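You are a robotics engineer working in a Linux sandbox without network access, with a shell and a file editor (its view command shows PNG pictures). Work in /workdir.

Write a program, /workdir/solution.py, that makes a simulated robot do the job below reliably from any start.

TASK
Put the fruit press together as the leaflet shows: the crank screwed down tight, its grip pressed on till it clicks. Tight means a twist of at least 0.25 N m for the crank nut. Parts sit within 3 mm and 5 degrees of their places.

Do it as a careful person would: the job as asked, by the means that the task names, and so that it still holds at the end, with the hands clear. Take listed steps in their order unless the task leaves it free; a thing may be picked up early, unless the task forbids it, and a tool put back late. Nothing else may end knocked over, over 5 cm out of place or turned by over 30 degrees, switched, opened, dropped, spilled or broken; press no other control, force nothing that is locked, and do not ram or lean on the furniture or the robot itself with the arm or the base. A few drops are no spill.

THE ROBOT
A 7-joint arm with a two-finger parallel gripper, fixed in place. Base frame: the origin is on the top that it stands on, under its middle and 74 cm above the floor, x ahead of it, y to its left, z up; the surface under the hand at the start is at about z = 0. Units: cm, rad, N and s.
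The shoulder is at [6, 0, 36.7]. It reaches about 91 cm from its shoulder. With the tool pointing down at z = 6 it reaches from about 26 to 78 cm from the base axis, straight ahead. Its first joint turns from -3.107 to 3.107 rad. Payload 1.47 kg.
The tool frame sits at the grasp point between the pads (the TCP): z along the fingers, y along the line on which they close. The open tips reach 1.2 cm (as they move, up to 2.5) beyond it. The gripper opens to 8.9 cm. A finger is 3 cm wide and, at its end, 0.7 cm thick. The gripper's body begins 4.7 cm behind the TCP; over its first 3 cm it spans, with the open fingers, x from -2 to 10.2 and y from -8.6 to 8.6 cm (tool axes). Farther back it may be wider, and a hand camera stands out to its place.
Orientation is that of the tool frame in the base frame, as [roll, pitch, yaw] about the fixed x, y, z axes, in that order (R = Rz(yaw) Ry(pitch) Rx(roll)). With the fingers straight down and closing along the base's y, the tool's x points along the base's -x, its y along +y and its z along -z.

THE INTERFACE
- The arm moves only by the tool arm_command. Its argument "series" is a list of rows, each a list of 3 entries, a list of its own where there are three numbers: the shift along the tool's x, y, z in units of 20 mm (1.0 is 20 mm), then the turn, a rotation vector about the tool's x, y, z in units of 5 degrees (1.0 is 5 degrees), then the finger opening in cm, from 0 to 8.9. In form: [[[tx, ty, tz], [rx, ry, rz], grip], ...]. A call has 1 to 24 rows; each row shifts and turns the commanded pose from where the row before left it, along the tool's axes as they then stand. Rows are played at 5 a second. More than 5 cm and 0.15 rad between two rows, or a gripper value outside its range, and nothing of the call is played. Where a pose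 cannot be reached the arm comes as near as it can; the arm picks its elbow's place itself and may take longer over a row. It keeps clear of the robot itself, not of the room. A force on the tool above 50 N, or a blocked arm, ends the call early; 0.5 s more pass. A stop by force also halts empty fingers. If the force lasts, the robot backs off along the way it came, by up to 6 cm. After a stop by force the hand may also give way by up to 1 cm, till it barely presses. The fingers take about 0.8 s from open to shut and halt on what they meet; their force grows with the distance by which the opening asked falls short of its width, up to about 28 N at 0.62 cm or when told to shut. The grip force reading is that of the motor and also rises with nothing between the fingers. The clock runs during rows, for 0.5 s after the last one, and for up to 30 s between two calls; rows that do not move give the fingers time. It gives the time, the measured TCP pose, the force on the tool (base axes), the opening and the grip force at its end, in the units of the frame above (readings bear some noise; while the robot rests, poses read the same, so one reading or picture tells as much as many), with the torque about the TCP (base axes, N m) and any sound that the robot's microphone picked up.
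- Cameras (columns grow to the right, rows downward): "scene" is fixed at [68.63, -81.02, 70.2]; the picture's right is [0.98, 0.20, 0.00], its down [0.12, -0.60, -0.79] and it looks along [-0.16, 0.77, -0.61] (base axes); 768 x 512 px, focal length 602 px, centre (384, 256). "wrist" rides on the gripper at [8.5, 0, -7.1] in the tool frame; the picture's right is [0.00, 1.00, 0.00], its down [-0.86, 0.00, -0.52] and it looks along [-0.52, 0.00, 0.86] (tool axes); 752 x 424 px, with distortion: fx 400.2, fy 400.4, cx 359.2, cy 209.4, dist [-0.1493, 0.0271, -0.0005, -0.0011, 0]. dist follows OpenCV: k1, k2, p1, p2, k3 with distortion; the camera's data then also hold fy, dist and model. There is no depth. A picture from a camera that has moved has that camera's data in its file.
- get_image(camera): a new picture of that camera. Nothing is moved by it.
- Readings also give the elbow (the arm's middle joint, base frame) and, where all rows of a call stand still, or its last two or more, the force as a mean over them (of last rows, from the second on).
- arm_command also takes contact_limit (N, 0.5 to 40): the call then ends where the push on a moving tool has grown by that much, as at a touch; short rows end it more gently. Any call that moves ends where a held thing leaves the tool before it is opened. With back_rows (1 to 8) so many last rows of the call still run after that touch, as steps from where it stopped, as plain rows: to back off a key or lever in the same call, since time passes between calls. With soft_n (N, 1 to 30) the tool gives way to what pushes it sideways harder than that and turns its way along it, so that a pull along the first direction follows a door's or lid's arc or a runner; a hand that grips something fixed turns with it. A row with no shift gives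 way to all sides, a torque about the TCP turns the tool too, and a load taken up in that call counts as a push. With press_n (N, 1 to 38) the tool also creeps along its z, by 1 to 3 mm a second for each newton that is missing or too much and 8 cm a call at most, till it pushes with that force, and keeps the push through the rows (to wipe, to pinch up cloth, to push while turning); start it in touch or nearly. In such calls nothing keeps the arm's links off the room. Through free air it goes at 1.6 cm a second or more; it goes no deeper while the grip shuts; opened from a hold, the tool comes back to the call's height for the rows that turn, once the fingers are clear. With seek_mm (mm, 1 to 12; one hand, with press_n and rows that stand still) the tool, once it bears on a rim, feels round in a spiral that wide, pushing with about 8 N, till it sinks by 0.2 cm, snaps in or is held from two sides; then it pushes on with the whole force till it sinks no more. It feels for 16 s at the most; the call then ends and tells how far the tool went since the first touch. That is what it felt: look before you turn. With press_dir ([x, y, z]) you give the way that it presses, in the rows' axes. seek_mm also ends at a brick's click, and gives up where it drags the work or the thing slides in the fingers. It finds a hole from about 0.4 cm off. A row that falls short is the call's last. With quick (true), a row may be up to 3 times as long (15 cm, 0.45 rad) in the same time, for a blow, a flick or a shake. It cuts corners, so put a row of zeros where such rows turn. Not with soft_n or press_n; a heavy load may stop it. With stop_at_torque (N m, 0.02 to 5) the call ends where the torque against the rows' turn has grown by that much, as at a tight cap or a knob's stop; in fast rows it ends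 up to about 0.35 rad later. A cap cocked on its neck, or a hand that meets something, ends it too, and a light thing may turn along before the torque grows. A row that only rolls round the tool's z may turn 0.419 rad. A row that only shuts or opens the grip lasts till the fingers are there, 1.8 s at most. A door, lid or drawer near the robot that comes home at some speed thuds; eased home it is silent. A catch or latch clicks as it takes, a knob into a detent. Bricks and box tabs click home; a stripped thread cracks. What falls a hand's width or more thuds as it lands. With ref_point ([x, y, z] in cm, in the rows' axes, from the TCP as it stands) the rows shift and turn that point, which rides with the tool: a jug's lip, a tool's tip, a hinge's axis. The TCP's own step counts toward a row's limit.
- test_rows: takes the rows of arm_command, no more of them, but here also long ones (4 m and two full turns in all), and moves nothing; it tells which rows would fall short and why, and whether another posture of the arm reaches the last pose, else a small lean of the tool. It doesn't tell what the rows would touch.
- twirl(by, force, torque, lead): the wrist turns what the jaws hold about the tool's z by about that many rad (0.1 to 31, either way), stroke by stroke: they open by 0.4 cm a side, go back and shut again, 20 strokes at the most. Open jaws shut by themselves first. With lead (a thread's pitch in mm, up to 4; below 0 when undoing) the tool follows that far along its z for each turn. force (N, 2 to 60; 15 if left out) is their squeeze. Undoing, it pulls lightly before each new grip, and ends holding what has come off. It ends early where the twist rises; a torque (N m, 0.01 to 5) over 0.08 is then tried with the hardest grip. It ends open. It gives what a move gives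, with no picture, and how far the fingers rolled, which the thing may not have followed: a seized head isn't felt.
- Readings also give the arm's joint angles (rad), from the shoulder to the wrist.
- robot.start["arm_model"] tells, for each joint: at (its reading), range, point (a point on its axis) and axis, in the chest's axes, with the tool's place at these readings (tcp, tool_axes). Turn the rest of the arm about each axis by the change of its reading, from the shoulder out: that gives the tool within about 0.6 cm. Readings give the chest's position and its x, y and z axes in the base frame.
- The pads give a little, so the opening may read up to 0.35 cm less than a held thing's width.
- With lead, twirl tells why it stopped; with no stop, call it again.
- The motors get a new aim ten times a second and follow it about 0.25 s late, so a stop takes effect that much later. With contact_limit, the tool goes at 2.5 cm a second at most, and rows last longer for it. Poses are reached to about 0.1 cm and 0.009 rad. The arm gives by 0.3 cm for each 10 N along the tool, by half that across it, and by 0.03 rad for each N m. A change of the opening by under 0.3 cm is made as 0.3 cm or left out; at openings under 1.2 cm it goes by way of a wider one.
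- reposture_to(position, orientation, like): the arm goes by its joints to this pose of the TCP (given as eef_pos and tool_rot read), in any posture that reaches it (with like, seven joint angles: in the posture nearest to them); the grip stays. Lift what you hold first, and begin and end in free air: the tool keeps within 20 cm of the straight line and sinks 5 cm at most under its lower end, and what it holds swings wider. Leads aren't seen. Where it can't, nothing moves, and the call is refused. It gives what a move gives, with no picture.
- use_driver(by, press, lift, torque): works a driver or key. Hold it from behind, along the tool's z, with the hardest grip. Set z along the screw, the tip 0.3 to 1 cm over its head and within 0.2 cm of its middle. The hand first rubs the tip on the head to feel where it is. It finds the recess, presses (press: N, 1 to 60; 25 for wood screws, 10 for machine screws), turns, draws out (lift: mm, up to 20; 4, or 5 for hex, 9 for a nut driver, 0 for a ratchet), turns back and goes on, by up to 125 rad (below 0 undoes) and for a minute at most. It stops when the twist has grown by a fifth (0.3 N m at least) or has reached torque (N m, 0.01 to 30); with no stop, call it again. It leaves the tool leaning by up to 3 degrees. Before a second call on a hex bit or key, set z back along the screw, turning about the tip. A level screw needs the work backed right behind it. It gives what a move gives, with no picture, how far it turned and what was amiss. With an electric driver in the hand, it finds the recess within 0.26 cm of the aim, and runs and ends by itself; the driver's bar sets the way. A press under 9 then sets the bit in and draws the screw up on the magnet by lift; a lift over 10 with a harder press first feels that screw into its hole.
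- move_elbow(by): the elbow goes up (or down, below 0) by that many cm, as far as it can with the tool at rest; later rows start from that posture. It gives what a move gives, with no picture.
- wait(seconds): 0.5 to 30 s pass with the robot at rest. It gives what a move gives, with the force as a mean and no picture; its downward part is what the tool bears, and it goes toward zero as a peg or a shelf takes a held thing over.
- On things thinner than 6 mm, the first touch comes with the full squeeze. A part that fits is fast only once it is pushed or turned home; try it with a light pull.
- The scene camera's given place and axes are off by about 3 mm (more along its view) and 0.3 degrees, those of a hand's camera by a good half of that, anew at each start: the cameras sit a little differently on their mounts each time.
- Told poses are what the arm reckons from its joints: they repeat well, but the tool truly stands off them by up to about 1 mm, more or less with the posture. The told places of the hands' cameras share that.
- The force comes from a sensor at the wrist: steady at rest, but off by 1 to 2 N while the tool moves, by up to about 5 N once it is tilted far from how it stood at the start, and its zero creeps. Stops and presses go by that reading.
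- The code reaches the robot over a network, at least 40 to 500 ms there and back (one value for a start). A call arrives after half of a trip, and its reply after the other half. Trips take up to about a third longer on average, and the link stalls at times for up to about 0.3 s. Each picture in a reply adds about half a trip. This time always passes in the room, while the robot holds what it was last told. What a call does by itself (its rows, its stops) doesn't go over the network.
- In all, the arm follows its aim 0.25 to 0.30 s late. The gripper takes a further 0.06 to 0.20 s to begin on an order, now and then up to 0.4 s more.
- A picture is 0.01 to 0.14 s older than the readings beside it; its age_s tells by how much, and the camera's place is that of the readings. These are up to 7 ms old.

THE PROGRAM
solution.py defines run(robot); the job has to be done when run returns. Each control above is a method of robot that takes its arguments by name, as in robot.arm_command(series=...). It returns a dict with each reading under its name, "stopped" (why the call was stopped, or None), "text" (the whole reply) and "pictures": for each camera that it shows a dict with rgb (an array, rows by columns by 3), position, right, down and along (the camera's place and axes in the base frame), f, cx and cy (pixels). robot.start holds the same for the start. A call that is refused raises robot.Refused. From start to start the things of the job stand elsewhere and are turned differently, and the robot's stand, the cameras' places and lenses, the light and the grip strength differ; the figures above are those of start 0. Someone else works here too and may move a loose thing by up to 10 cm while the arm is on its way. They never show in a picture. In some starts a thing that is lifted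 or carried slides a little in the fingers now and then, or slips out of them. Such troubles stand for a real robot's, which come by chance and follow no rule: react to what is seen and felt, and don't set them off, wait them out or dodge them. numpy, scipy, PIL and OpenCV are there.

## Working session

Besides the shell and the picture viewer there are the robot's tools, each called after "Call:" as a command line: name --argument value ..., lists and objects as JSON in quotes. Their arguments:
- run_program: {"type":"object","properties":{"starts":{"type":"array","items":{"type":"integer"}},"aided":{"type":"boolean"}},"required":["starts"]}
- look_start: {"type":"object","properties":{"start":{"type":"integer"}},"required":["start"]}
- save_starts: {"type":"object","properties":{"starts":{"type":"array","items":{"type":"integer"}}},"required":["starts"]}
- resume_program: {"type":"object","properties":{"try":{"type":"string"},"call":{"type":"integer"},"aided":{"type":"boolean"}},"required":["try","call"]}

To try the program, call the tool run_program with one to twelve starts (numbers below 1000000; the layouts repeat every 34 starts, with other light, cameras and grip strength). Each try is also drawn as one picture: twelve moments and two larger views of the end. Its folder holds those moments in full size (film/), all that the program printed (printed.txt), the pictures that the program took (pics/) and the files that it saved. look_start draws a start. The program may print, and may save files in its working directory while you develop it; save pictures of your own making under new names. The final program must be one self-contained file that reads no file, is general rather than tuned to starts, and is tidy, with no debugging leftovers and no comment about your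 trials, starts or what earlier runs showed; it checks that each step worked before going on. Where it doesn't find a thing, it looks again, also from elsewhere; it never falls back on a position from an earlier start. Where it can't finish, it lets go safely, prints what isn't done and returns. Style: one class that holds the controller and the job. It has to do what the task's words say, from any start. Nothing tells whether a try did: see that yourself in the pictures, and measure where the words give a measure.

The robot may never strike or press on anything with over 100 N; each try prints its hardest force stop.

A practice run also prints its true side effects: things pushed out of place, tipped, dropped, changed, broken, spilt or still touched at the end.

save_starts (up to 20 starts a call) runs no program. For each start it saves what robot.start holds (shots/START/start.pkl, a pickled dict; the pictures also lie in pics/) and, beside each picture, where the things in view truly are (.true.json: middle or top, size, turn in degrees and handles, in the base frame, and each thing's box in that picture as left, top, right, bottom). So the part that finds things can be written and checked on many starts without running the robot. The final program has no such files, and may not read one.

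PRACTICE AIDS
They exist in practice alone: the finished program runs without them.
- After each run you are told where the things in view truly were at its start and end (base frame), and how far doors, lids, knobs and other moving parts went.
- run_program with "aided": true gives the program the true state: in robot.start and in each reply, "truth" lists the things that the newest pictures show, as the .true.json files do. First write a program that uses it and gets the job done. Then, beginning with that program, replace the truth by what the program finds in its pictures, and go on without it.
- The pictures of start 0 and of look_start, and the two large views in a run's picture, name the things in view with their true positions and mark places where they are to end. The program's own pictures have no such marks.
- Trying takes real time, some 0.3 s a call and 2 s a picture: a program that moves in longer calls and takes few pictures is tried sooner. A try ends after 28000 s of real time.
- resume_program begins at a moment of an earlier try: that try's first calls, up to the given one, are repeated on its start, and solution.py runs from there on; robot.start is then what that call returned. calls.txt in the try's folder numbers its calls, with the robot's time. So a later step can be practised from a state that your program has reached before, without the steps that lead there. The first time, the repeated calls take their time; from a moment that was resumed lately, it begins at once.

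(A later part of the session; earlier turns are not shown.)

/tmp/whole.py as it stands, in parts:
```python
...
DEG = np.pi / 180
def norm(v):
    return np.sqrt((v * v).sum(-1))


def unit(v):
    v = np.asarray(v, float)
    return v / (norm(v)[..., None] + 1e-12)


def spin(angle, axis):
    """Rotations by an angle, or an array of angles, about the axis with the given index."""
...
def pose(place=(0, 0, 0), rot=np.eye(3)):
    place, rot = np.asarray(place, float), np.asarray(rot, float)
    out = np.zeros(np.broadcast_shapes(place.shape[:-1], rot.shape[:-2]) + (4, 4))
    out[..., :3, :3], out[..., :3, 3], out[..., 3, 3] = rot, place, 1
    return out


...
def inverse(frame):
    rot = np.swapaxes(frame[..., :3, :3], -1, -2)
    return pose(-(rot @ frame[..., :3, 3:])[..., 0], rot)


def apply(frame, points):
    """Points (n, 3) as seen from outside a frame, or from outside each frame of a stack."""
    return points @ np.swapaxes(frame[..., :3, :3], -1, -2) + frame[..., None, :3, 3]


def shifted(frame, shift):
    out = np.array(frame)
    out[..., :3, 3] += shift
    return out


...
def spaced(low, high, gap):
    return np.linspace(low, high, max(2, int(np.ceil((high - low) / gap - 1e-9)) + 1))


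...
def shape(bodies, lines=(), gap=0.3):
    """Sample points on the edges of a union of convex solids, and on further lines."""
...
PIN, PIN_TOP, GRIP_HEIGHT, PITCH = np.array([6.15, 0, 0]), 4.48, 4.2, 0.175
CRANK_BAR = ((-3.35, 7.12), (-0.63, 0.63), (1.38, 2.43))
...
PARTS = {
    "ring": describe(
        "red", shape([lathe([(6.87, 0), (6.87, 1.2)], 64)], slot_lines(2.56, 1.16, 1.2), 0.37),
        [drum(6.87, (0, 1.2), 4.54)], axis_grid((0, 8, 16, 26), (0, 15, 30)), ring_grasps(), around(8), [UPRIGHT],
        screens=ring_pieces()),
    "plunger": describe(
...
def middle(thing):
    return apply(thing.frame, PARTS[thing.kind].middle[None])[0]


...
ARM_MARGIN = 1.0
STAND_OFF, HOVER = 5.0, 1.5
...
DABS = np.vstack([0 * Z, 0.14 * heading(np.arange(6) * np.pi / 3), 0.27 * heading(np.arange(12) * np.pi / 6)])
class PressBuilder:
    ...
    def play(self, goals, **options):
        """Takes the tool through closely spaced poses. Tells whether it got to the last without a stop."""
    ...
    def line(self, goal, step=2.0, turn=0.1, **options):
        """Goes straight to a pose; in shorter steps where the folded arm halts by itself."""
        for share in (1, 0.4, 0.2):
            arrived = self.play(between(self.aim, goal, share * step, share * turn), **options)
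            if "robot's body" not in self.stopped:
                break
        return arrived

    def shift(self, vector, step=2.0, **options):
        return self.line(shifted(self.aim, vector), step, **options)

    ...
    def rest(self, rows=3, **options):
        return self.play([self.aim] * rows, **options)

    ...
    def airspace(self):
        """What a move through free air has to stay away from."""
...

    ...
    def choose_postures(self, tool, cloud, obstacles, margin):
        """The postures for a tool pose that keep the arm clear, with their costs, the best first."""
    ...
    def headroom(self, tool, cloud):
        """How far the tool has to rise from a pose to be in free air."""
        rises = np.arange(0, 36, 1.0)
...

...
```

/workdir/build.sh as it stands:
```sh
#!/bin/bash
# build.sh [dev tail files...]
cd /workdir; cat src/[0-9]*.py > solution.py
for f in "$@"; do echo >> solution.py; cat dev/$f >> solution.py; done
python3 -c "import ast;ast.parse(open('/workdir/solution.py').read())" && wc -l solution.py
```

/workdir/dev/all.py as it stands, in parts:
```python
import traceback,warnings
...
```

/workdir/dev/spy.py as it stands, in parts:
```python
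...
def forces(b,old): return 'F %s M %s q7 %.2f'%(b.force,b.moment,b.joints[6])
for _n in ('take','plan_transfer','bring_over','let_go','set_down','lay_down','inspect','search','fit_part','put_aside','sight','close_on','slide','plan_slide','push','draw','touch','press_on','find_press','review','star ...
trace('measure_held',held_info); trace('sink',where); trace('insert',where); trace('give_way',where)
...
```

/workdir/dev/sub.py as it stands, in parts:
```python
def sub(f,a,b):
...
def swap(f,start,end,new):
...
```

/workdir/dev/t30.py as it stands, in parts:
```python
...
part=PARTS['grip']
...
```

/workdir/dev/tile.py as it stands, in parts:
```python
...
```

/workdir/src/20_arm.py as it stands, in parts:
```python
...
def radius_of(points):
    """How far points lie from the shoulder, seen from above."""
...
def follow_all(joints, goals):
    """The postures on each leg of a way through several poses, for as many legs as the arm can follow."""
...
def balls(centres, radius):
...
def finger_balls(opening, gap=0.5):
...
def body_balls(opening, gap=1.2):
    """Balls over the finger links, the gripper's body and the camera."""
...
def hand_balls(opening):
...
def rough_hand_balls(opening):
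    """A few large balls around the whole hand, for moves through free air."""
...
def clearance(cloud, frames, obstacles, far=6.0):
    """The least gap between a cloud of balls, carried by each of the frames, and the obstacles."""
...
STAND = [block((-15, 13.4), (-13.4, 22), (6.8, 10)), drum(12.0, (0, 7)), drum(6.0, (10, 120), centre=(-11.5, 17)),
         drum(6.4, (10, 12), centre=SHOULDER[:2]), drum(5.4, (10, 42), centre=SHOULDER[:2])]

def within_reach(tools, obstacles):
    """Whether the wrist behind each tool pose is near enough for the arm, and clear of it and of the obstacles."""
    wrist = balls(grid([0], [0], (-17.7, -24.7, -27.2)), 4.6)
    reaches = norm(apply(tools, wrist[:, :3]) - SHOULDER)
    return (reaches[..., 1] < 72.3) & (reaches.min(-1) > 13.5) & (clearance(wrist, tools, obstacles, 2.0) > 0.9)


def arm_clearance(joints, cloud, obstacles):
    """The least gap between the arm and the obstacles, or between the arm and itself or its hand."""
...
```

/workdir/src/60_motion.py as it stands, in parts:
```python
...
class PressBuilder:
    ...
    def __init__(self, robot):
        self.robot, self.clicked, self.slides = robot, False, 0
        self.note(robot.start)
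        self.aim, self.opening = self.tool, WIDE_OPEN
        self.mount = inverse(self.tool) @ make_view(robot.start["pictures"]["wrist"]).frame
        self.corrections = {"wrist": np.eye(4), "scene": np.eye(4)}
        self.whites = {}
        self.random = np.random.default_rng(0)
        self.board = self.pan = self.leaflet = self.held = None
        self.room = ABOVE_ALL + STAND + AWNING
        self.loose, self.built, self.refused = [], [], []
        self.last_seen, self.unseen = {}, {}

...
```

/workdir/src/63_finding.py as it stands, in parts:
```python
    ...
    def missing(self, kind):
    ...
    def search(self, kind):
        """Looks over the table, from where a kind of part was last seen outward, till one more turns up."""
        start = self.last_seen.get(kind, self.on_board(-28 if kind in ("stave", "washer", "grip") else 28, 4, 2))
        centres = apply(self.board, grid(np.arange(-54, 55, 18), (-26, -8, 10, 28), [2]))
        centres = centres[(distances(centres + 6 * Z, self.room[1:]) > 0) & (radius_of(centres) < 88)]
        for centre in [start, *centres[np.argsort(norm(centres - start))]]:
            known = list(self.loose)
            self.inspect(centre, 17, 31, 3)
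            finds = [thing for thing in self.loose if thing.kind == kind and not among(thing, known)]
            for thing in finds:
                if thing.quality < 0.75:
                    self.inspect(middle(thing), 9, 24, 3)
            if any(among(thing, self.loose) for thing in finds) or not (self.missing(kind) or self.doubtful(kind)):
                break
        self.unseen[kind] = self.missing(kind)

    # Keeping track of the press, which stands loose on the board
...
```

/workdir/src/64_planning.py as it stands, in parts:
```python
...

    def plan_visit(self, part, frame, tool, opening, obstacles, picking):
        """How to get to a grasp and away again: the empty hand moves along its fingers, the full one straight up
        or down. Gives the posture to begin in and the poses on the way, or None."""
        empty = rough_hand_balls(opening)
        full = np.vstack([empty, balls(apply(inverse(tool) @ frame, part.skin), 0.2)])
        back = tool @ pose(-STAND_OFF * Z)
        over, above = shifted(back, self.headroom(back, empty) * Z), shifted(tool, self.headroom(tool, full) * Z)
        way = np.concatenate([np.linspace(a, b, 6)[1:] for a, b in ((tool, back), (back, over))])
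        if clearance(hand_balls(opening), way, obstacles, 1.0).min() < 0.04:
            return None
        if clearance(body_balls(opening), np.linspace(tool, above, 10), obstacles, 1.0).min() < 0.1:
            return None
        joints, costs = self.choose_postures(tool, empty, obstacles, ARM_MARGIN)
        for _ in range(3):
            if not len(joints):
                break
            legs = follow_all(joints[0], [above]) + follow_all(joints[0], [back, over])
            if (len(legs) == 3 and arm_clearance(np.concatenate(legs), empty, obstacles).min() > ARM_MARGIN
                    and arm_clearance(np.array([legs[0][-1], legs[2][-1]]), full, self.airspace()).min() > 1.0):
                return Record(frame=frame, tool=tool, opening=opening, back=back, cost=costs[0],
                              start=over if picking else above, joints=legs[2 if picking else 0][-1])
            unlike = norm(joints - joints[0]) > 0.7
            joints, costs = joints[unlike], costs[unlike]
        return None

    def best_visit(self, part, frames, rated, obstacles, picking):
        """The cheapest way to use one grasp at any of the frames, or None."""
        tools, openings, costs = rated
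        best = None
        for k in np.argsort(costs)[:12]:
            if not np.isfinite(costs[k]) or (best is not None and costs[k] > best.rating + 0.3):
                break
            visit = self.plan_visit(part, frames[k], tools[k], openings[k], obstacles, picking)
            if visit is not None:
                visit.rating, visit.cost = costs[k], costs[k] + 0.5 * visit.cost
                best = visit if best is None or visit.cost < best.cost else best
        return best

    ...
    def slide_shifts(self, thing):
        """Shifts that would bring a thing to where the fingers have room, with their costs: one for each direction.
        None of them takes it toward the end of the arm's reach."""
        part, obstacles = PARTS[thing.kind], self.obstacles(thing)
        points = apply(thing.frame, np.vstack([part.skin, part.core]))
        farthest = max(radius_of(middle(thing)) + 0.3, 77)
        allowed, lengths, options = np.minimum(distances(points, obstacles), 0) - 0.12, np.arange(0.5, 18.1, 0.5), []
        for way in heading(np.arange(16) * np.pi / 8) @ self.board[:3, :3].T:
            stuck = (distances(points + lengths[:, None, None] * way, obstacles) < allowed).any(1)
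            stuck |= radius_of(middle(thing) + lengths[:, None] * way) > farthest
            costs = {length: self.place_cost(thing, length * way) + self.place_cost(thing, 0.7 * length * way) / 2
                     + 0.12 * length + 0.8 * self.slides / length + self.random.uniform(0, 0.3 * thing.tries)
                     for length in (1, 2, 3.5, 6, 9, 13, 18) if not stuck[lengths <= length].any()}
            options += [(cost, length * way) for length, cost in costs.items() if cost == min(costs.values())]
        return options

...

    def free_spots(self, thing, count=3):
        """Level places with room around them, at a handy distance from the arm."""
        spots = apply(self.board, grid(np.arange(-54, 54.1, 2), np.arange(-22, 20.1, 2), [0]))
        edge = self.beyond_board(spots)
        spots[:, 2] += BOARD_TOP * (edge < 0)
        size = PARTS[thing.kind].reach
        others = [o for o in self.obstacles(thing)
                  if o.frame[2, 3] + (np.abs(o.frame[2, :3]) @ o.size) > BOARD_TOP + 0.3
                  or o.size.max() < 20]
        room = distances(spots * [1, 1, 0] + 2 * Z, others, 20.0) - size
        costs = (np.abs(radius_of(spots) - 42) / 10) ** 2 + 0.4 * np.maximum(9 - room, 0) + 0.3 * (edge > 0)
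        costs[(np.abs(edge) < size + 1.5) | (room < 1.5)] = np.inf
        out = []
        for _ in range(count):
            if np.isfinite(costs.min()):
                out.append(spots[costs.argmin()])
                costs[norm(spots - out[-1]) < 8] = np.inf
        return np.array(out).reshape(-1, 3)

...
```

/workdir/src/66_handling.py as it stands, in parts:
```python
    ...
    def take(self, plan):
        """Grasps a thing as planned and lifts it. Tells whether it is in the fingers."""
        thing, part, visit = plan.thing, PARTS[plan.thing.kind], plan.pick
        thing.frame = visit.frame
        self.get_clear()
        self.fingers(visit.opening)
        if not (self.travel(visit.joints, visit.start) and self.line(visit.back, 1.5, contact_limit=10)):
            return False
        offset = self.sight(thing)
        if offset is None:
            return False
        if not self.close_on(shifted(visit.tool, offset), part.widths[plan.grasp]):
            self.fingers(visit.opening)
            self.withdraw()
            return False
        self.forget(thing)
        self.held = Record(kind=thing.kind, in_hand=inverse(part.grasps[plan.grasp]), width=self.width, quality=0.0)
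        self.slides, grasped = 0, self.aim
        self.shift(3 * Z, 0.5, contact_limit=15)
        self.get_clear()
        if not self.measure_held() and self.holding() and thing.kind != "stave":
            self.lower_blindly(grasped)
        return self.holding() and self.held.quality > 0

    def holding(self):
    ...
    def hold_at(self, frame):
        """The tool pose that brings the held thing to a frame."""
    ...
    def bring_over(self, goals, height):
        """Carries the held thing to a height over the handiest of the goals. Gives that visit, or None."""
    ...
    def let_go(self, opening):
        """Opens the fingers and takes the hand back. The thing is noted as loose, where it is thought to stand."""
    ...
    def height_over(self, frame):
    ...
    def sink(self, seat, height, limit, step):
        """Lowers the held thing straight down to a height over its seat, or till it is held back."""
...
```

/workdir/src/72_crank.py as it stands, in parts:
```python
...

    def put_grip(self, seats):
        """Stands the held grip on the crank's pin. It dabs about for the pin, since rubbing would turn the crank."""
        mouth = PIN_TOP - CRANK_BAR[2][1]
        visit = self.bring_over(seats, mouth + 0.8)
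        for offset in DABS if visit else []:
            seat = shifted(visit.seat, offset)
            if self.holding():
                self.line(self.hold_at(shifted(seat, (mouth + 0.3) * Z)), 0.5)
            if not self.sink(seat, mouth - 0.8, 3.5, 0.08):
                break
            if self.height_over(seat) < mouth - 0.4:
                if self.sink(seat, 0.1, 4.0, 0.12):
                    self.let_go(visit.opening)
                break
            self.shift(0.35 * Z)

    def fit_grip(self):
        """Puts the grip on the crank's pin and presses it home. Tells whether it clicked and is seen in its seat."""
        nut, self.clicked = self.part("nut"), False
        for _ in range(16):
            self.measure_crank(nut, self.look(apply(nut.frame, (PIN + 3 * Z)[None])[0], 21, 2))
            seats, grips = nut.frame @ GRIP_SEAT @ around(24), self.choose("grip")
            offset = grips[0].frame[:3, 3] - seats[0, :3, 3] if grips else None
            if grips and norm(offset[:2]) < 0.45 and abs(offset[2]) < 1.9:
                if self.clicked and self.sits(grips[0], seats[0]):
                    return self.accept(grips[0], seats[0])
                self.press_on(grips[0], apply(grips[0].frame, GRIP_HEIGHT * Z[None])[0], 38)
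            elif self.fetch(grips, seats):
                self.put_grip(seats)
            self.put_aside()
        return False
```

```bash
cd /workdir && python3 - <<'E'
exec(open('/workdir/dev/sub.py').read())
swap('64_planning.py','''    def plan_visit(''','''    def best_visit(''','''    def plan_rise(self, tool, opening, carried, obstacles, picking):
        """How the full hand gets from a grasp up into free air: the step that it first takes out from under the
        stand, if any, and the pose up there. Gives None if there is no room."""
        body, low = body_balls(opening), np.vstack([finger_balls(opening), carried])
        for length in (0, 3, 6) if picking else (0,):
            aside = min(length, 1.6) * Z - length * unit(tool[:3, 2] * [1, 1, 0])
            out = shifted(tool, aside)
            above = shifted(out, self.headroom(out, np.vstack([rough_hand_balls(opening), carried])) * Z)
            way = np.concatenate([np.linspace(tool, out, length + 1), np.linspace(out, above, 20)])
            if clearance(body, way[::2], obstacles, 1.0).min() < 0.1 or clearance(low, way, STAND, 1.0).min() < 0:
                continue
            if not length or clearance(low, way[1:], obstacles, 1.0).min() > -0.1:
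                return aside, above
        return None

    def plan_visit(self, part, frame, tool, opening, obstacles, picking):
        """How to get to a grasp and away again: the empty hand moves along its fingers, the full one up or down.
        Gives the posture to begin in and the poses on the way, or None."""
        empty, carried = rough_hand_balls(opening), balls(apply(inverse(tool) @ frame, part.skin), 0.2)
        back = tool @ pose(-STAND_OFF * Z)
        over = shifted(back, self.headroom(back, empty) * Z)
        way = np.concatenate([np.linspace(a, b, 6)[1:] for a, b in ((tool, back), (back, over))])
        rise = (clearance(hand_balls(opening), way, obstacles, 1.0).min() > 0.04
                and self.plan_rise(tool, opening, carried, obstacles, picking))
        if not rise:
            return None
        (aside, above), full = rise, np.vstack([empty, carried])
        joints, costs = self.choose_postures(tool, empty, obstacles, ARM_MARGIN)
        for _ in range(3):
            if not len(joints):
                break
            legs = follow_all(joints[0], [shifted(tool, aside), above]) + follow_all(joints[0], [back, over])
            if (len(legs) == 4 and arm_clearance(np.concatenate(legs), empty, obstacles).min() > ARM_MARGIN
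                    and arm_clearance(np.array([legs[1][-1], legs[3][-1]]), full, self.airspace()).min() > 1.0):
                return Record(frame=frame, tool=tool, opening=opening, back=back, aside=aside,
                              cost=costs[0] + 0.3 * norm(aside), start=over if picking else above,
                              joints=legs[3 if picking else 1][-1])
            unlike = norm(joints - joints[0]) > 0.7
            joints, costs = joints[unlike], costs[unlike]
        return None

''')
sub('66_handling.py','''        self.slides, grasped = 0, self.aim
        self.shift(3 * Z, 0.5, contact_limit=15)
''','''        if visit.aside.any():
            self.shift(visit.aside, 0.5, contact_limit=15)
        self.slides, grasped = 0, shifted(self.aim, -2 * visit.aside[2] * Z)
        self.shift(3 * Z, 0.5, contact_limit=15)
''')
sub('64_planning.py','''        None of them takes it toward the end of the arm's reach."""''','''        None of them takes it toward the end of the arm's reach or under the arm's stand."""''')
sub('64_planning.py','''        farthest = max(radius_of(middle(thing)) + 0.3, 77)
''','''        farthest = max(radius_of(middle(thing)) + 0.3, 77)
        nearest = min(beyond_stand(middle(thing)) - 0.3, 3)
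''')
sub('64_planning.py','''            stuck |= radius_of(middle(thing) + lengths[:, None] * way) > farthest
''','''            track = middle(thing) + lengths[:, None] * way
            stuck |= (radius_of(track) > farthest) | (beyond_stand(track) < nearest)
''')
sub('20_arm.py','''def within_reach(''','''def beyond_stand(points):
    """How far points lie outside the plate of the arm's stand, seen from above."""
    return (np.abs(points - STAND[0].frame[:3, 3]) - STAND[0].size)[..., :2].max(-1)


def within_reach(''')
sub('64_planning.py','''def free_spots(self, thing, count=3):
        """Level places with room around them, at a handy distance from the arm."""''','''def free_spots(self, thing, count=4):
        """Level places with room around them, at a handy distance from the arm; things show best on the board."""''')
sub('64_planning.py','''+ 0.3 * (edge > 0)''','''+ 2.5 * (edge > 0)''')
swap('72_crank.py','''    def put_grip(''','''    def fit_grip(''','''    def on_pin(self, free):
        """Whether the held grip is stopped both ways when it is moved along the crank; beside the pin it isn't.
        Free is the force read before it touched."""
        start, along, stops = self.aim, self.part("nut").frame[:3, 0], 0
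        for way in (along, -along):
            for length in spaced(0.1, 0.7, 0.1):
                self.play([shifted(start, length * way)] * 3)
                if (free - self.force) @ way > 1.3:
                    stops += 1
                    break
            self.line(start, 0.2)
        return stops == 2 and self.holding()

    def put_grip(self, seats):
        """Stands the held grip on the crank's pin. It dabs about for the pin, since rubbing would turn the crank,
        and lets go only when it feels the pin inside."""
        mouth = PIN_TOP - CRANK_BAR[2][1]
        visit = self.bring_over(seats, mouth + 0.8)
        if not visit:
            return
        self.rest()
        free = self.force
        for offset in DABS:
            seat = shifted(visit.seat, offset)
            if self.holding():
                self.line(self.hold_at(shifted(seat, (mouth + 0.3) * Z)), 0.5)
            if not self.sink(seat, mouth - 0.8, 3.5, 0.08):
                return
            if self.height_over(seat) < mouth - 0.4:
                if self.sink(seat, 0.5, 4.0, 0.12) and self.shift(0.15 * Z) and self.on_pin(free):
                    if self.sink(seat, 0.1, 4.0, 0.12):
                        self.let_go(visit.opening)
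                return
            self.shift(0.35 * Z)

''')
E
python3 dev/t30.py | grep -v tilt; cat dev/t16.py
```

```text
42 [0.    0.    0.    0.    2.05  2.05  1.55  1.55  1.05  1.05  1.475 0.675 1.1   0.3   1.4   0.6   0.533 0.533 0.2   0.2   0.467 0.467 0.7   0.7   0.967 0.967 2.    2.
 2.375 2.375 2.75  2.75  3.125 3.125 2.    2.    2.375 2.375 2.75  2.75  3.125 3.125] [2.6  2.6  2.6  2.6  2.6  2.6  2.6  2.6  2.6  2.6  2.6  2.6  2.6  2.6  2.6  2.6  1.78 1.78 1.78 1.78 1.78 1.78 1.78 1.78 1.78 1.78 4.2  4.2  4.2  4.2  4.2  4.2  4.2
 4.2  4.2  4.2  4.2  4.2  4.2  4.2  4.2  4.2 ]
037_start4 [ 14.11  -13.648   2.102] -0.9999961494560373 pan [ 30.018 -30.029   0.005]
  plan None
  plan (np.int64(18), np.float64(3.2132516314612762), 53.500000000084796)
037_start12 [28.925  8.922  2.121] -0.9999918961965714 pan [44.991 25.092 -0.005]
  plan None
  plan (np.int64(18), np.float64(2.9090693497059523), 53.500000000084796)
037_start4 [  9.004 -12.795   2.102] -0.9999961494560373 pan [ 30.018 -30.029   0.005]
  plan None
  plan (np.int64(18), np.float64(3.010951130399005), 53.500000000084796)
exec(open('/workdir/dev/lib.py').read())
kind=sys.argv[1]; N=int(sys.argv[2]); rng=np.random.default_rng(1); part=PARTS[kind]
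step={'stave':3,'ring':4,'plunger':5,'spacer':6,'washer':7,'nut':8,'grip':9}[kind]
B=[offline(glob.glob(f'/workdir/runs/029_start{s}/state_s{step}_*.pkl')[0]) for s in (0,1,2,3,5,6)]
def stance(v):
    if v=='lying': return {'grip':part.stances[-1],'spacer':pose(2.38*Z,spin(np.pi/2,0)),'plunger':pose(4.2*Z,spin(104.5*DEG,0))}[kind]
    if v=='over': return pose({'ring':1.2,'plunger':11.2,'grip':4.2}[kind]*Z,spin(np.pi,0))
    return part.stances[rng.integers(len(part.stances))] if kind=='nut' else part.stances[0]
v=sys.argv[3] if len(sys.argv)>3 else ''
res=[]; t0=time.time()
while len(res)<N:
    b=B[len(res)%6]; b.loose=[]; b.furnish()
    x,y=rng.uniform(-48,48),rng.uniform(-22,23)
    edge=max(abs(x)-42,abs(y-2.5)-16)
    f=b.board@pose((x,y,(BOARD_TOP if edge<0 else 0)+.02))@turned(rng.uniform(0,7))@stance(v)
    pts=apply(f,np.vstack([part.skin,part.core]))
    if abs(edge)<1.5 or distances(pts,b.room+bulk_of(b.built)).min()<-.05: continue
    t=new_thing(kind,f); b.loose=[t]
    seats={'grip':lambda:b.part('nut').frame@GRIP_SEAT@around(24),'stave':lambda:b.pan@stave_seats(PAN_SLOTS[5:6]),'ring':lambda:b.pan@pose(RING_SEAT*Z)@around(8),
      'nut':lambda:b.pan@pose(SPINDLE_TOP*Z)@around(24)}.get(kind,lambda:b.pan@pose({'plunger':PAN_FLOOR,'spacer':SPACER_SEAT,'washer':WASHER_SEAT}[kind]*Z)@around(24))()
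    r='direct' if b.plan_transfer(t,seats) else 'away' if any(b.plan_transfer(t,p) for p,_ in b.resting_places(t)) else 'slide' if b.plan_slide(t) else 'NONE'
    res.append(r)
    if r in('slide','NONE'): print(r,len(res)%6,np.round([x,y]),'base',middle(t)[:2].round(),'r %.0f'%norm((middle(t)-SHOULDER)[:2]),'gap %.1f'%distances(pts+.3*Z,b.room[1:]).min(),flush=True)
print(kind,v,{k:res.count(k) for k in set(res)},round(time.time()-t0))
```

```bash
cd /workdir && nproc; export OMP_NUM_THREADS=1 OPENBLAS_NUM_THREADS=1; for a in "grip 40 lying" "grip 40 over" "grip 40" "spacer 30 lying" "plunger 24 lying" "plunger 18 over" "ring 18 over" "stave 50" "washer 40" "nut 30"; do (timeout 560 python3 dev/t16.py $a > "/tmp/cov_${a// /_}.txt" 2>&1 &) ; done; sleep 240; tail -n 8 /tmp/cov_*
```

```text
2
==> /tmp/cov_grip_40.txt <==
NONE 4 [ -4. -16.] base [14. 14.] r 17 gap 1.6
grip  {'direct': 39, 'NONE': 1} 218

==> /tmp/cov_grip_40_lying.txt <==
grip lying {'direct': 32, 'away': 8} 151

==> /tmp/cov_grip_40_over.txt <==
NONE 4 [ -4. -16.] base [14. 14.] r 17 gap 1.2

==> /tmp/cov_nut_30.txt <==
slide 0 [-33.  22.] base [83.  9.] r 78 gap 1.3
slide 5 [31.  9.] base [ 39. -69.] r 76 gap 0.3
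slide 3 [40. 15.] base [ 81. -21.] r 78 gap 0.3
slide 4 [-9. -9.] base [23. 17.] r 24 gap 0.2
nut  {'direct': 26, 'slide': 4} 152

==> /tmp/cov_plunger_18_over.txt <==
slide 0 [ 45. -15.] base [  0. -21.] r 22 gap 1.5
slide 1 [38. -3.] base [ 67. -29.] r 68 gap 0.3
slide 2 [-46.   8.] base [16. 38.] r 39 gap 2.1
slide 3 [ 32. -19.] base [ 51. -36.] r 58 gap 4.1
slide 4 [-32.  -5.] base [25. 42.] r 46 gap 0.3
slide 5 [-47. -10.] base [20. 12.] r 18 gap 1.9
slide 0 [22.  7.] base [ 32. -21.] r 34 gap 0.3
plunger over {'slide': 18} 37

==> /tmp/cov_plunger_24_lying.txt <==

==> /tmp/cov_ring_18_over.txt <==
slide 0 [24. -2.] base [ 24. -15.] r 24 gap 0.3
slide 1 [ 39. -21.] base [ 55. -43.] r 65 gap 0.9
slide 2 [-36. -12.] base [ 9. 17.] r 17 gap 0.0
slide 3 [35. 11.] base [ 75. -17.] r 71 gap 0.3
slide 4 [26.  2.] base [ 32. -16.] r 31 gap 0.3
slide 5 [ 21. -10.] base [ 20. -56.] r 58 gap 0.3
slide 0 [-37.  -6.] base [64. 30.] r 65 gap 0.3
ring over {'slide': 18} 86

==> /tmp/cov_spacer_30_lying.txt <==
spacer lying {'direct': 29, 'away': 1} 193

==> /tmp/cov_stave_50.txt <==
slide 4 [-44.   2.] base [32. 54.] r 60 gap 0.3
slide 4 [-11.   1.] base [31. 21.] r 33 gap 0.3

==> /tmp/cov_washer_40.txt <==
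NONE 4 [ -4. -16.] base [14. 14.] r 17 gap 0.8
NONE 0 [1. 1.] base [43. -1.] r 37 gap 0.3
slide 0 [-8.  8.] base [53. -0.] r 47 gap 0.3
washer  {'direct': 37, 'NONE': 2, 'slide': 1} 233
```

```bash
cd /workdir && python3 - <<'E'
exec(open('/workdir/dev/sub.py').read())
sub('63_finding.py','''        """Looks over the table, from where a kind of part was last seen outward, till one more turns up."""
''','''        """Looks over the table, from where a kind of part was last seen outward, till one more turns up.
        After three searches in vain it looks no more, till something has been picked up."""
        if self.vain_searches >= 3:
            return
''')
sub('63_finding.py','''                break
        self.unseen[kind] = self.missing(kind)''','''                break
        else:
            self.vain_searches += 1
        self.unseen[kind] = self.missing(kind)''')
sub('60_motion.py','''        self.robot, self.clicked, self.slides = robot, False, 0
''','''        self.robot, self.clicked = robot, False
        self.slides = self.vain_searches = 0
''')
sub('66_handling.py','''        if visit.aside.any():
            self.shift(visit.aside, 0.5, contact_limit=15)
        self.slides, grasped = 0, shifted(self.aim, -2 * visit.aside[2] * Z)
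''','''        self.slides = self.vain_searches = 0
        if visit.aside.any():
            self.shift(visit.aside, 0.5, contact_limit=15)
        grasped = shifted(self.aim, -2 * visit.aside[2] * Z)
''')
E
sed -i 's/b.slides=getattr(b,.slides.,0);/b.slides=getattr(b,"slides",0); b.vain_searches=0;/' dev/lib.py dev/spy.py; sed -i "s/'screw_down','put_grip')/'screw_down','put_grip','on_pin')/" dev/spy.py; sleep 200; tail -n 8 /tmp/cov_{grip_40_over,plunger_24_lying,stave_50}*; pgrep -f t16 | wc -l
```

```text
==> /tmp/cov_grip_40_over.txt <==
NONE 4 [ -4. -16.] base [14. 14.] r 17 gap 1.2
grip over {'NONE': 1, 'away': 39} 238

==> /tmp/cov_plunger_24_lying.txt <==

==> /tmp/cov_stave_50.txt <==
slide 4 [-44.   2.] base [32. 54.] r 60 gap 0.3
slide 4 [-11.   1.] base [31. 21.] r 33 gap 0.3
stave  {'slide': 2, 'away': 28, 'direct': 20} 257
2
```

```bash
cd /workdir; tail -n 8 /tmp/cov_plunger_24_lying.txt; pgrep -fa t16; grep -n "vain" src/*.py dev/lib.py | cut -c1-140; grep -n "on_pin" dev/spy.py | cut -c1-60; md5sum solution.py dev/final_041.py
```

```text
src/60_motion.py:19:        self.slides = self.vain_searches = 0
src/63_finding.py:78:        After three searches in vain it looks no more, till something has been picked up."""
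src/63_finding.py:79:        if self.vain_searches >= 3:
src/63_finding.py:94:            self.vain_searches += 1
src/66_handling.py:48:        self.slides = self.vain_searches = 0
dev/lib.py:38:    b.slides=getattr(b,"slides",0); b.vain_searches=0; b.refused=getattr(b,'refused',[])
66:for _n in ('take','plan_transfer','bring_over','let_go','
2addb9b2936a3394d877f9e064e6ff30  solution.py
2addb9b2936a3394d877f9e064e6ff30  dev/final_041.py
```

```bash
cd /workdir && export OMP_NUM_THREADS=1 OPENBLAS_NUM_THREADS=1; sed -i "s/'plunger':pose(4.2\*Z,spin(104.5\*DEG,0))/'plunger':pose(4.24*Z,spin(104.2*DEG,0))/" dev/t16.py; python3 - <<'E'
exec(open('/workdir/dev/lib.py').read())
p=PARTS['plunger']
for t in (102,104,104.5,106): 
    z=apply(pose(0*Z,spin(t*DEG,0)),p.shape.points); print(t,z[:,2].min(),z[p.shape.points[:,2]>10][:,2].min())
E
```

```text
102 -4.495335687374112 -3.8840130022466592
104 -4.502065330809409 -4.252441632354751
104.5 -4.502890872474565 -4.34375666681315
106 -4.615689317372233 -4.615689317372233
```

```bash
cd /workdir && export OMP_NUM_THREADS=1 OPENBLAS_NUM_THREADS=1; sed -i "s/'plunger':pose(4.24\*Z,spin(104.2\*DEG,0))/'plunger':pose(4.51*Z,spin(105.3*DEG,0))/" dev/t16.py; timeout 300 python3 dev/t16.py plunger 24 lying | tail; ./build.sh spy.py all.py
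```

```text
slide 3 [-46.   8.] base [13. 34.] r 34 gap 0.5
slide 4 [ 32. -19.] base [  6. -19.] r 19 gap 3.4
slide 0 [22.  7.] base [ 36. -25.] r 39 gap 0.3
slide 2 [ 48. -11.] base [ 73. -44.] r 80 gap 4.2
slide 3 [ 8. 16.] base [54.  7.] r 49 gap 0.3
slide 0 [18.  1.] base [ 25. -12.] r 22 gap 0.3
slide 3 [45. -4.] base [ 76. -36.] r 79 gap 0.6
slide 4 [ 33. -16.] base [ 11. -18.] r 19 gap 0.2
slide 0 [33. -4.] base [ 11. -19.] r 19 gap 0.3
plunger lying {'slide': 11, 'away': 10, 'direct': 3} 17
2692 solution.py
```

Call:
run_program --starts '[136,140,146,172]'

```text
start 136: the program ran to its end; ended at 1889 s after 1138 calls; force stops 0; side effects: none; picture: runs/043_start136/film.png
truly, at the start (base frame, cm): oak stave middle [24.8, 50.0, 0.5], turned 177.0 degrees; oak stave middle [19.4, 35.4, 1.9], turned 139.0 degrees; oak stave middle [28.8, 23.7, 3.5], turned -135.0 degrees; oak stave middle [32.9, 20.2, 1.9], turned -134.0 degrees; oak stave middle [32.1, 20.4, 3.3], turned 168.0 degrees; oak stave middle [26.1, 27.1, 3.3], turned -159.0 degrees; oak stave middle [25.7, 15.6, 1.9], turned -114.0 degrees; oak stave middle [42.0, 18.1, 1.9], turned 131.0 degrees; slotted ring middle [52.6, -22.9, 2.0], turned -173.0 degrees; pressing plunger middle [76.9, -23.9, 7.0], turned -109.0 degrees; spacer block middle [61.2, -35.0, 2.9], turned -76.0 degrees; thrust washer middle [26.7, 7.2, 1.8], turned 158.0 degrees; crank nut middle [69.3, -12.6, 2.7], turned 47.0 degrees; crank grip middle [17.6, 13.1, 2.6], turned 149.0 degrees; press pan middle [41.5, -0.9, 11.1], turned -45.0 degrees; fruit press board middle [44.2, 1.8, 1.6], turned -45.0 degrees
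truly, at the end (base frame, cm): oak stave middle [38.5, -3.8, 10.2], turned -46.0 degrees; oak stave middle [46.3, 3.9, 10.2], turned 135.0 degrees; oak stave middle [46.3, -3.9, 10.2], turned 45.0 degrees; oak stave middle [42.4, -5.5, 10.2], turned 180.0 degrees; oak stave middle [47.9, 0.0, 10.2], turned 90.0 degrees; oak stave middle [42.4, 5.5, 10.2], turned 180.0 degrees; oak stave middle [38.5, 3.9, 10.2], turned 46.0 degrees; oak stave middle [36.9, 0.1, 10.2], turned 90.0 degrees; slotted ring middle [42.5, 0.1, 14.5], turned 135.0 degrees; pressing plunger middle [42.3, 0.0, 10.4], turned -80.0 degrees; spacer block middle [42.4, 0.1, 17.5], turned -49.0 degrees; thrust washer middle [42.5, 0.0, 19.4], turned -2.0 degrees; crank nut middle [40.8, -1.0, 22.0], turned -147.0 degrees; crank grip middle [37.2, -3.4, 24.4], turned 88.0 degrees; press pan middle [41.5, -0.9, 11.1], turned -45.0 degrees; fruit press board middle [44.2, 1.8, 1.6], turned -45.0 degrees
The press is put together.

start 140: the program ran to its end; ended at 2082 s after 994 calls; force stops 0; side effects: none; picture: runs/043_start140/film.png
truly, at the start (base frame, cm): oak stave middle [45.4, 4.5, 3.5], turned -35.0 degrees; oak stave middle [39.6, 9.8, 1.9], turned 157.0 degrees; oak stave middle [47.8, 0.6, 1.9], turned 173.0 degrees; oak stave middle [53.4, -10.4, 0.5], turned 54.0 degrees; oak stave middle [24.8, -11.1, 1.9], turned -81.0 degrees; oak stave middle [34.4, -9.7, 3.6], turned 116.0 degrees; oak stave middle [31.5, 10.8, 1.9], turned 101.0 degrees; oak stave middle [46.4, -32.1, 1.9], turned 162.0 degrees; slotted ring middle [17.7, -53.5, 2.0], turned -105.0 degrees; pressing plunger middle [42.4, -66.0, 7.0], turned -70.0 degrees; spacer block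 middle [22.1, -68.4, 2.9], turned -121.0 degrees; thrust washer middle [22.2, -15.6, 1.8], turned 122.0 degrees; crank nut middle [41.9, -53.0, 2.7], turned 172.0 degrees; crank grip middle [14.1, -13.6, 2.1], turned -179.0 degrees; press pan middle [28.7, -30.0, 11.1], turned -90.0 degrees; fruit press board middle [32.5, -30.0, 1.6], turned -90.0 degrees
truly, at the end (base frame, cm): oak stave middle [35.5, -30.1, 10.2], turned -90.0 degrees; oak stave middle [26.1, -26.1, 10.2], turned 44.0 degrees; oak stave middle [26.1, -33.9, 10.2], turned -45.0 degrees; oak stave middle [30.0, -24.5, 10.2], turned 179.0 degrees; oak stave middle [24.5, -30.0, 10.2], turned -90.0 degrees; oak stave middle [33.9, -26.2, 10.2], turned -46.0 degrees; oak stave middle [30.0, -35.5, 10.2], turned 180.0 degrees; oak stave middle [33.9, -33.9, 10.2], turned -135.0 degrees; slotted ring middle [30.0, -30.0, 14.5], turned -46.0 degrees; pressing plunger middle [30.1, -30.1, 10.4], turned -126.0 degrees; spacer block middle [30.1, -29.9, 17.5], turned -151.0 degrees; thrust washer middle [29.9, -30.0, 19.4], turned -68.0 degrees; crank nut middle [30.4, -31.9, 22.0], turned -79.0 degrees; crank grip middle [31.2, -36.1, 24.4], turned 147.0 degrees; press pan middle [28.7, -30.0, 11.1], turned -90.0 degrees; fruit press board middle [32.5, -30.0, 1.6], turned -90.0 degrees
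The press is put together.

start 146: the program ran to its end; ended at 1831 s after 1062 calls; force stops 0; side effects: none; picture: runs/043_start146/film.png
truly, at the start (base frame, cm): oak stave middle [57.6, -47.7, 2.5], turned 22.0 degrees; oak stave middle [70.4, -49.5, 1.3], turned -90.0 degrees; oak stave middle [58.9, -38.2, 6.7], turned 126.0 degrees; oak stave middle [64.9, -38.0, 6.7], turned -21.0 degrees; oak stave middle [79.8, -38.8, 1.9], turned -103.0 degrees; oak stave middle [76.8, -42.4, 3.6], turned 0.0 degrees; oak stave middle [57.9, -24.9, 1.9], turned 155.0 degrees; oak stave middle [53.3, -45.4, 1.9], turned 12.0 degrees; slotted ring middle [19.4, -20.5, 2.0], turned 73.0 degrees; pressing plunger middle [2.3, -35.6, 7.0], turned -152.0 degrees; spacer block middle [5.9, -22.8, 2.9], turned -139.0 degrees; thrust washer middle [62.6, -22.3, 1.8], turned -38.0 degrees; crank nut middle [17.2, -37.7, 2.7], turned 2.0 degrees; crank grip middle [60.8, -13.1, 1.2], turned 105.0 degrees; fruit press leaflet middle [11.0, -60.0, 13.3], turned 180.0 degrees
truly, at the end (base frame, cm): oak stave middle [39.9, -35.6, 10.2], turned 0.0 degrees; oak stave middle [45.5, -30.1, 10.2], turned -90.0 degrees; oak stave middle [34.5, -30.1, 10.2], turned 90.0 degrees; oak stave middle [36.1, -33.9, 10.2], turned -45.0 degrees; oak stave middle [43.9, -26.2, 10.2], turned -45.0 degrees; oak stave middle [40.0, -24.6, 10.2], turned 180.0 degrees; oak stave middle [43.9, -34.0, 10.2], turned -135.0 degrees; oak stave middle [36.1, -26.1, 10.2], turned -135.0 degrees; slotted ring middle [40.0, -30.1, 14.5], turned -45.0 degrees; pressing plunger middle [40.1, -30.0, 10.4], turned -78.0 degrees; spacer block middle [40.0, -30.1, 17.5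], turned 105.0 degrees; thrust washer middle [40.0, -30.0, 19.4], turned -70.0 degrees; crank nut middle [40.0, -31.9, 22.0], turned -90.0 degrees; crank grip middle [40.0, -36.2, 24.4], turned 165.0 degrees; press pan middle [40.0, -28.7, 11.1], turned 180.0 degrees; fruit press board middle [40.0, -32.5, 1.6], turned 180.0 degrees
The press is put together.

start 172: the program ran to its end; ended at 1840 s after 1070 calls; force stops 0; side effects: none; picture: runs/043_start172/film.png
truly, at the start (base frame, cm): oak stave middle [22.3, 26.1, 4.6], turned 138.0 degrees; oak stave middle [28.0, 41.9, 5.3], turned 139.0 degrees; oak stave middle [32.7, 20.5, 1.9], turned -130.0 degrees; oak stave middle [36.4, 32.7, 1.8], turned -105.0 degrees; oak stave middle [33.2, 9.1, 1.9], turned 109.0 degrees; oak stave middle [20.7, 25.4, 3.6], turned -44.0 degrees; oak stave middle [33.1, 37.4, 1.5], turned -109.0 degrees; oak stave middle [56.7, 18.4, 5.3], turned 19.0 degrees; slotted ring middle [52.0, -16.1, 2.0], turned -46.0 degrees; pressing plunger middle [83.1, -22.1, 6.6], turned 142.0 degrees; spacer block middle [61.4, -33.1, 2.9], turned -119.0 degrees; thrust washer middle [25.4, 4.6, 1.8], turned -29.0 degrees; crank nut middle [62.7, -5.2, 2.7], turned -62.0 degrees; crank grip middle [17.6, 14.7, 2.6], turned 119.0 degrees
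truly, at the end (base frame, cm): oak stave middle [46.3, 3.8, 10.2], turned -45.0 degrees; oak stave middle [46.2, -4.0, 10.2], turned 45.0 degrees; oak stave middle [42.3, -5.5, 10.2], turned -180.0 degrees; oak stave middle [38.5, 3.8, 10.2], turned -135.0 degrees; oak stave middle [36.9, 0.0, 10.2], turned 90.0 degrees; oak stave middle [47.9, -0.1, 10.2], turned 90.0 degrees; oak stave middle [38.5, -3.9, 10.2], turned -45.0 degrees; oak stave middle [42.4, 5.4, 10.2], turned 180.0 degrees; slotted ring middle [42.4, -0.1, 14.5], turned -90.0 degrees; pressing plunger middle [42.4, -0.1, 10.4], turned -121.0 degrees; spacer block middle [42.3, -0.1, 17.5], turned -74.0 degrees; thrust washer middle [42.4, -0.1, 19.4], turned 157.0 degrees; crank nut middle [40.5, 0.4, 22.0], turned 167.0 degrees; crank grip middle [36.4, 1.3, 24.4], turned 119.0 degrees; press pan middle [41.5, -1.0, 11.1], turned -45.0 degrees; fruit press board middle [44.2, 1.8, 1.6], turned -45.0 degrees
The press is put together.
```

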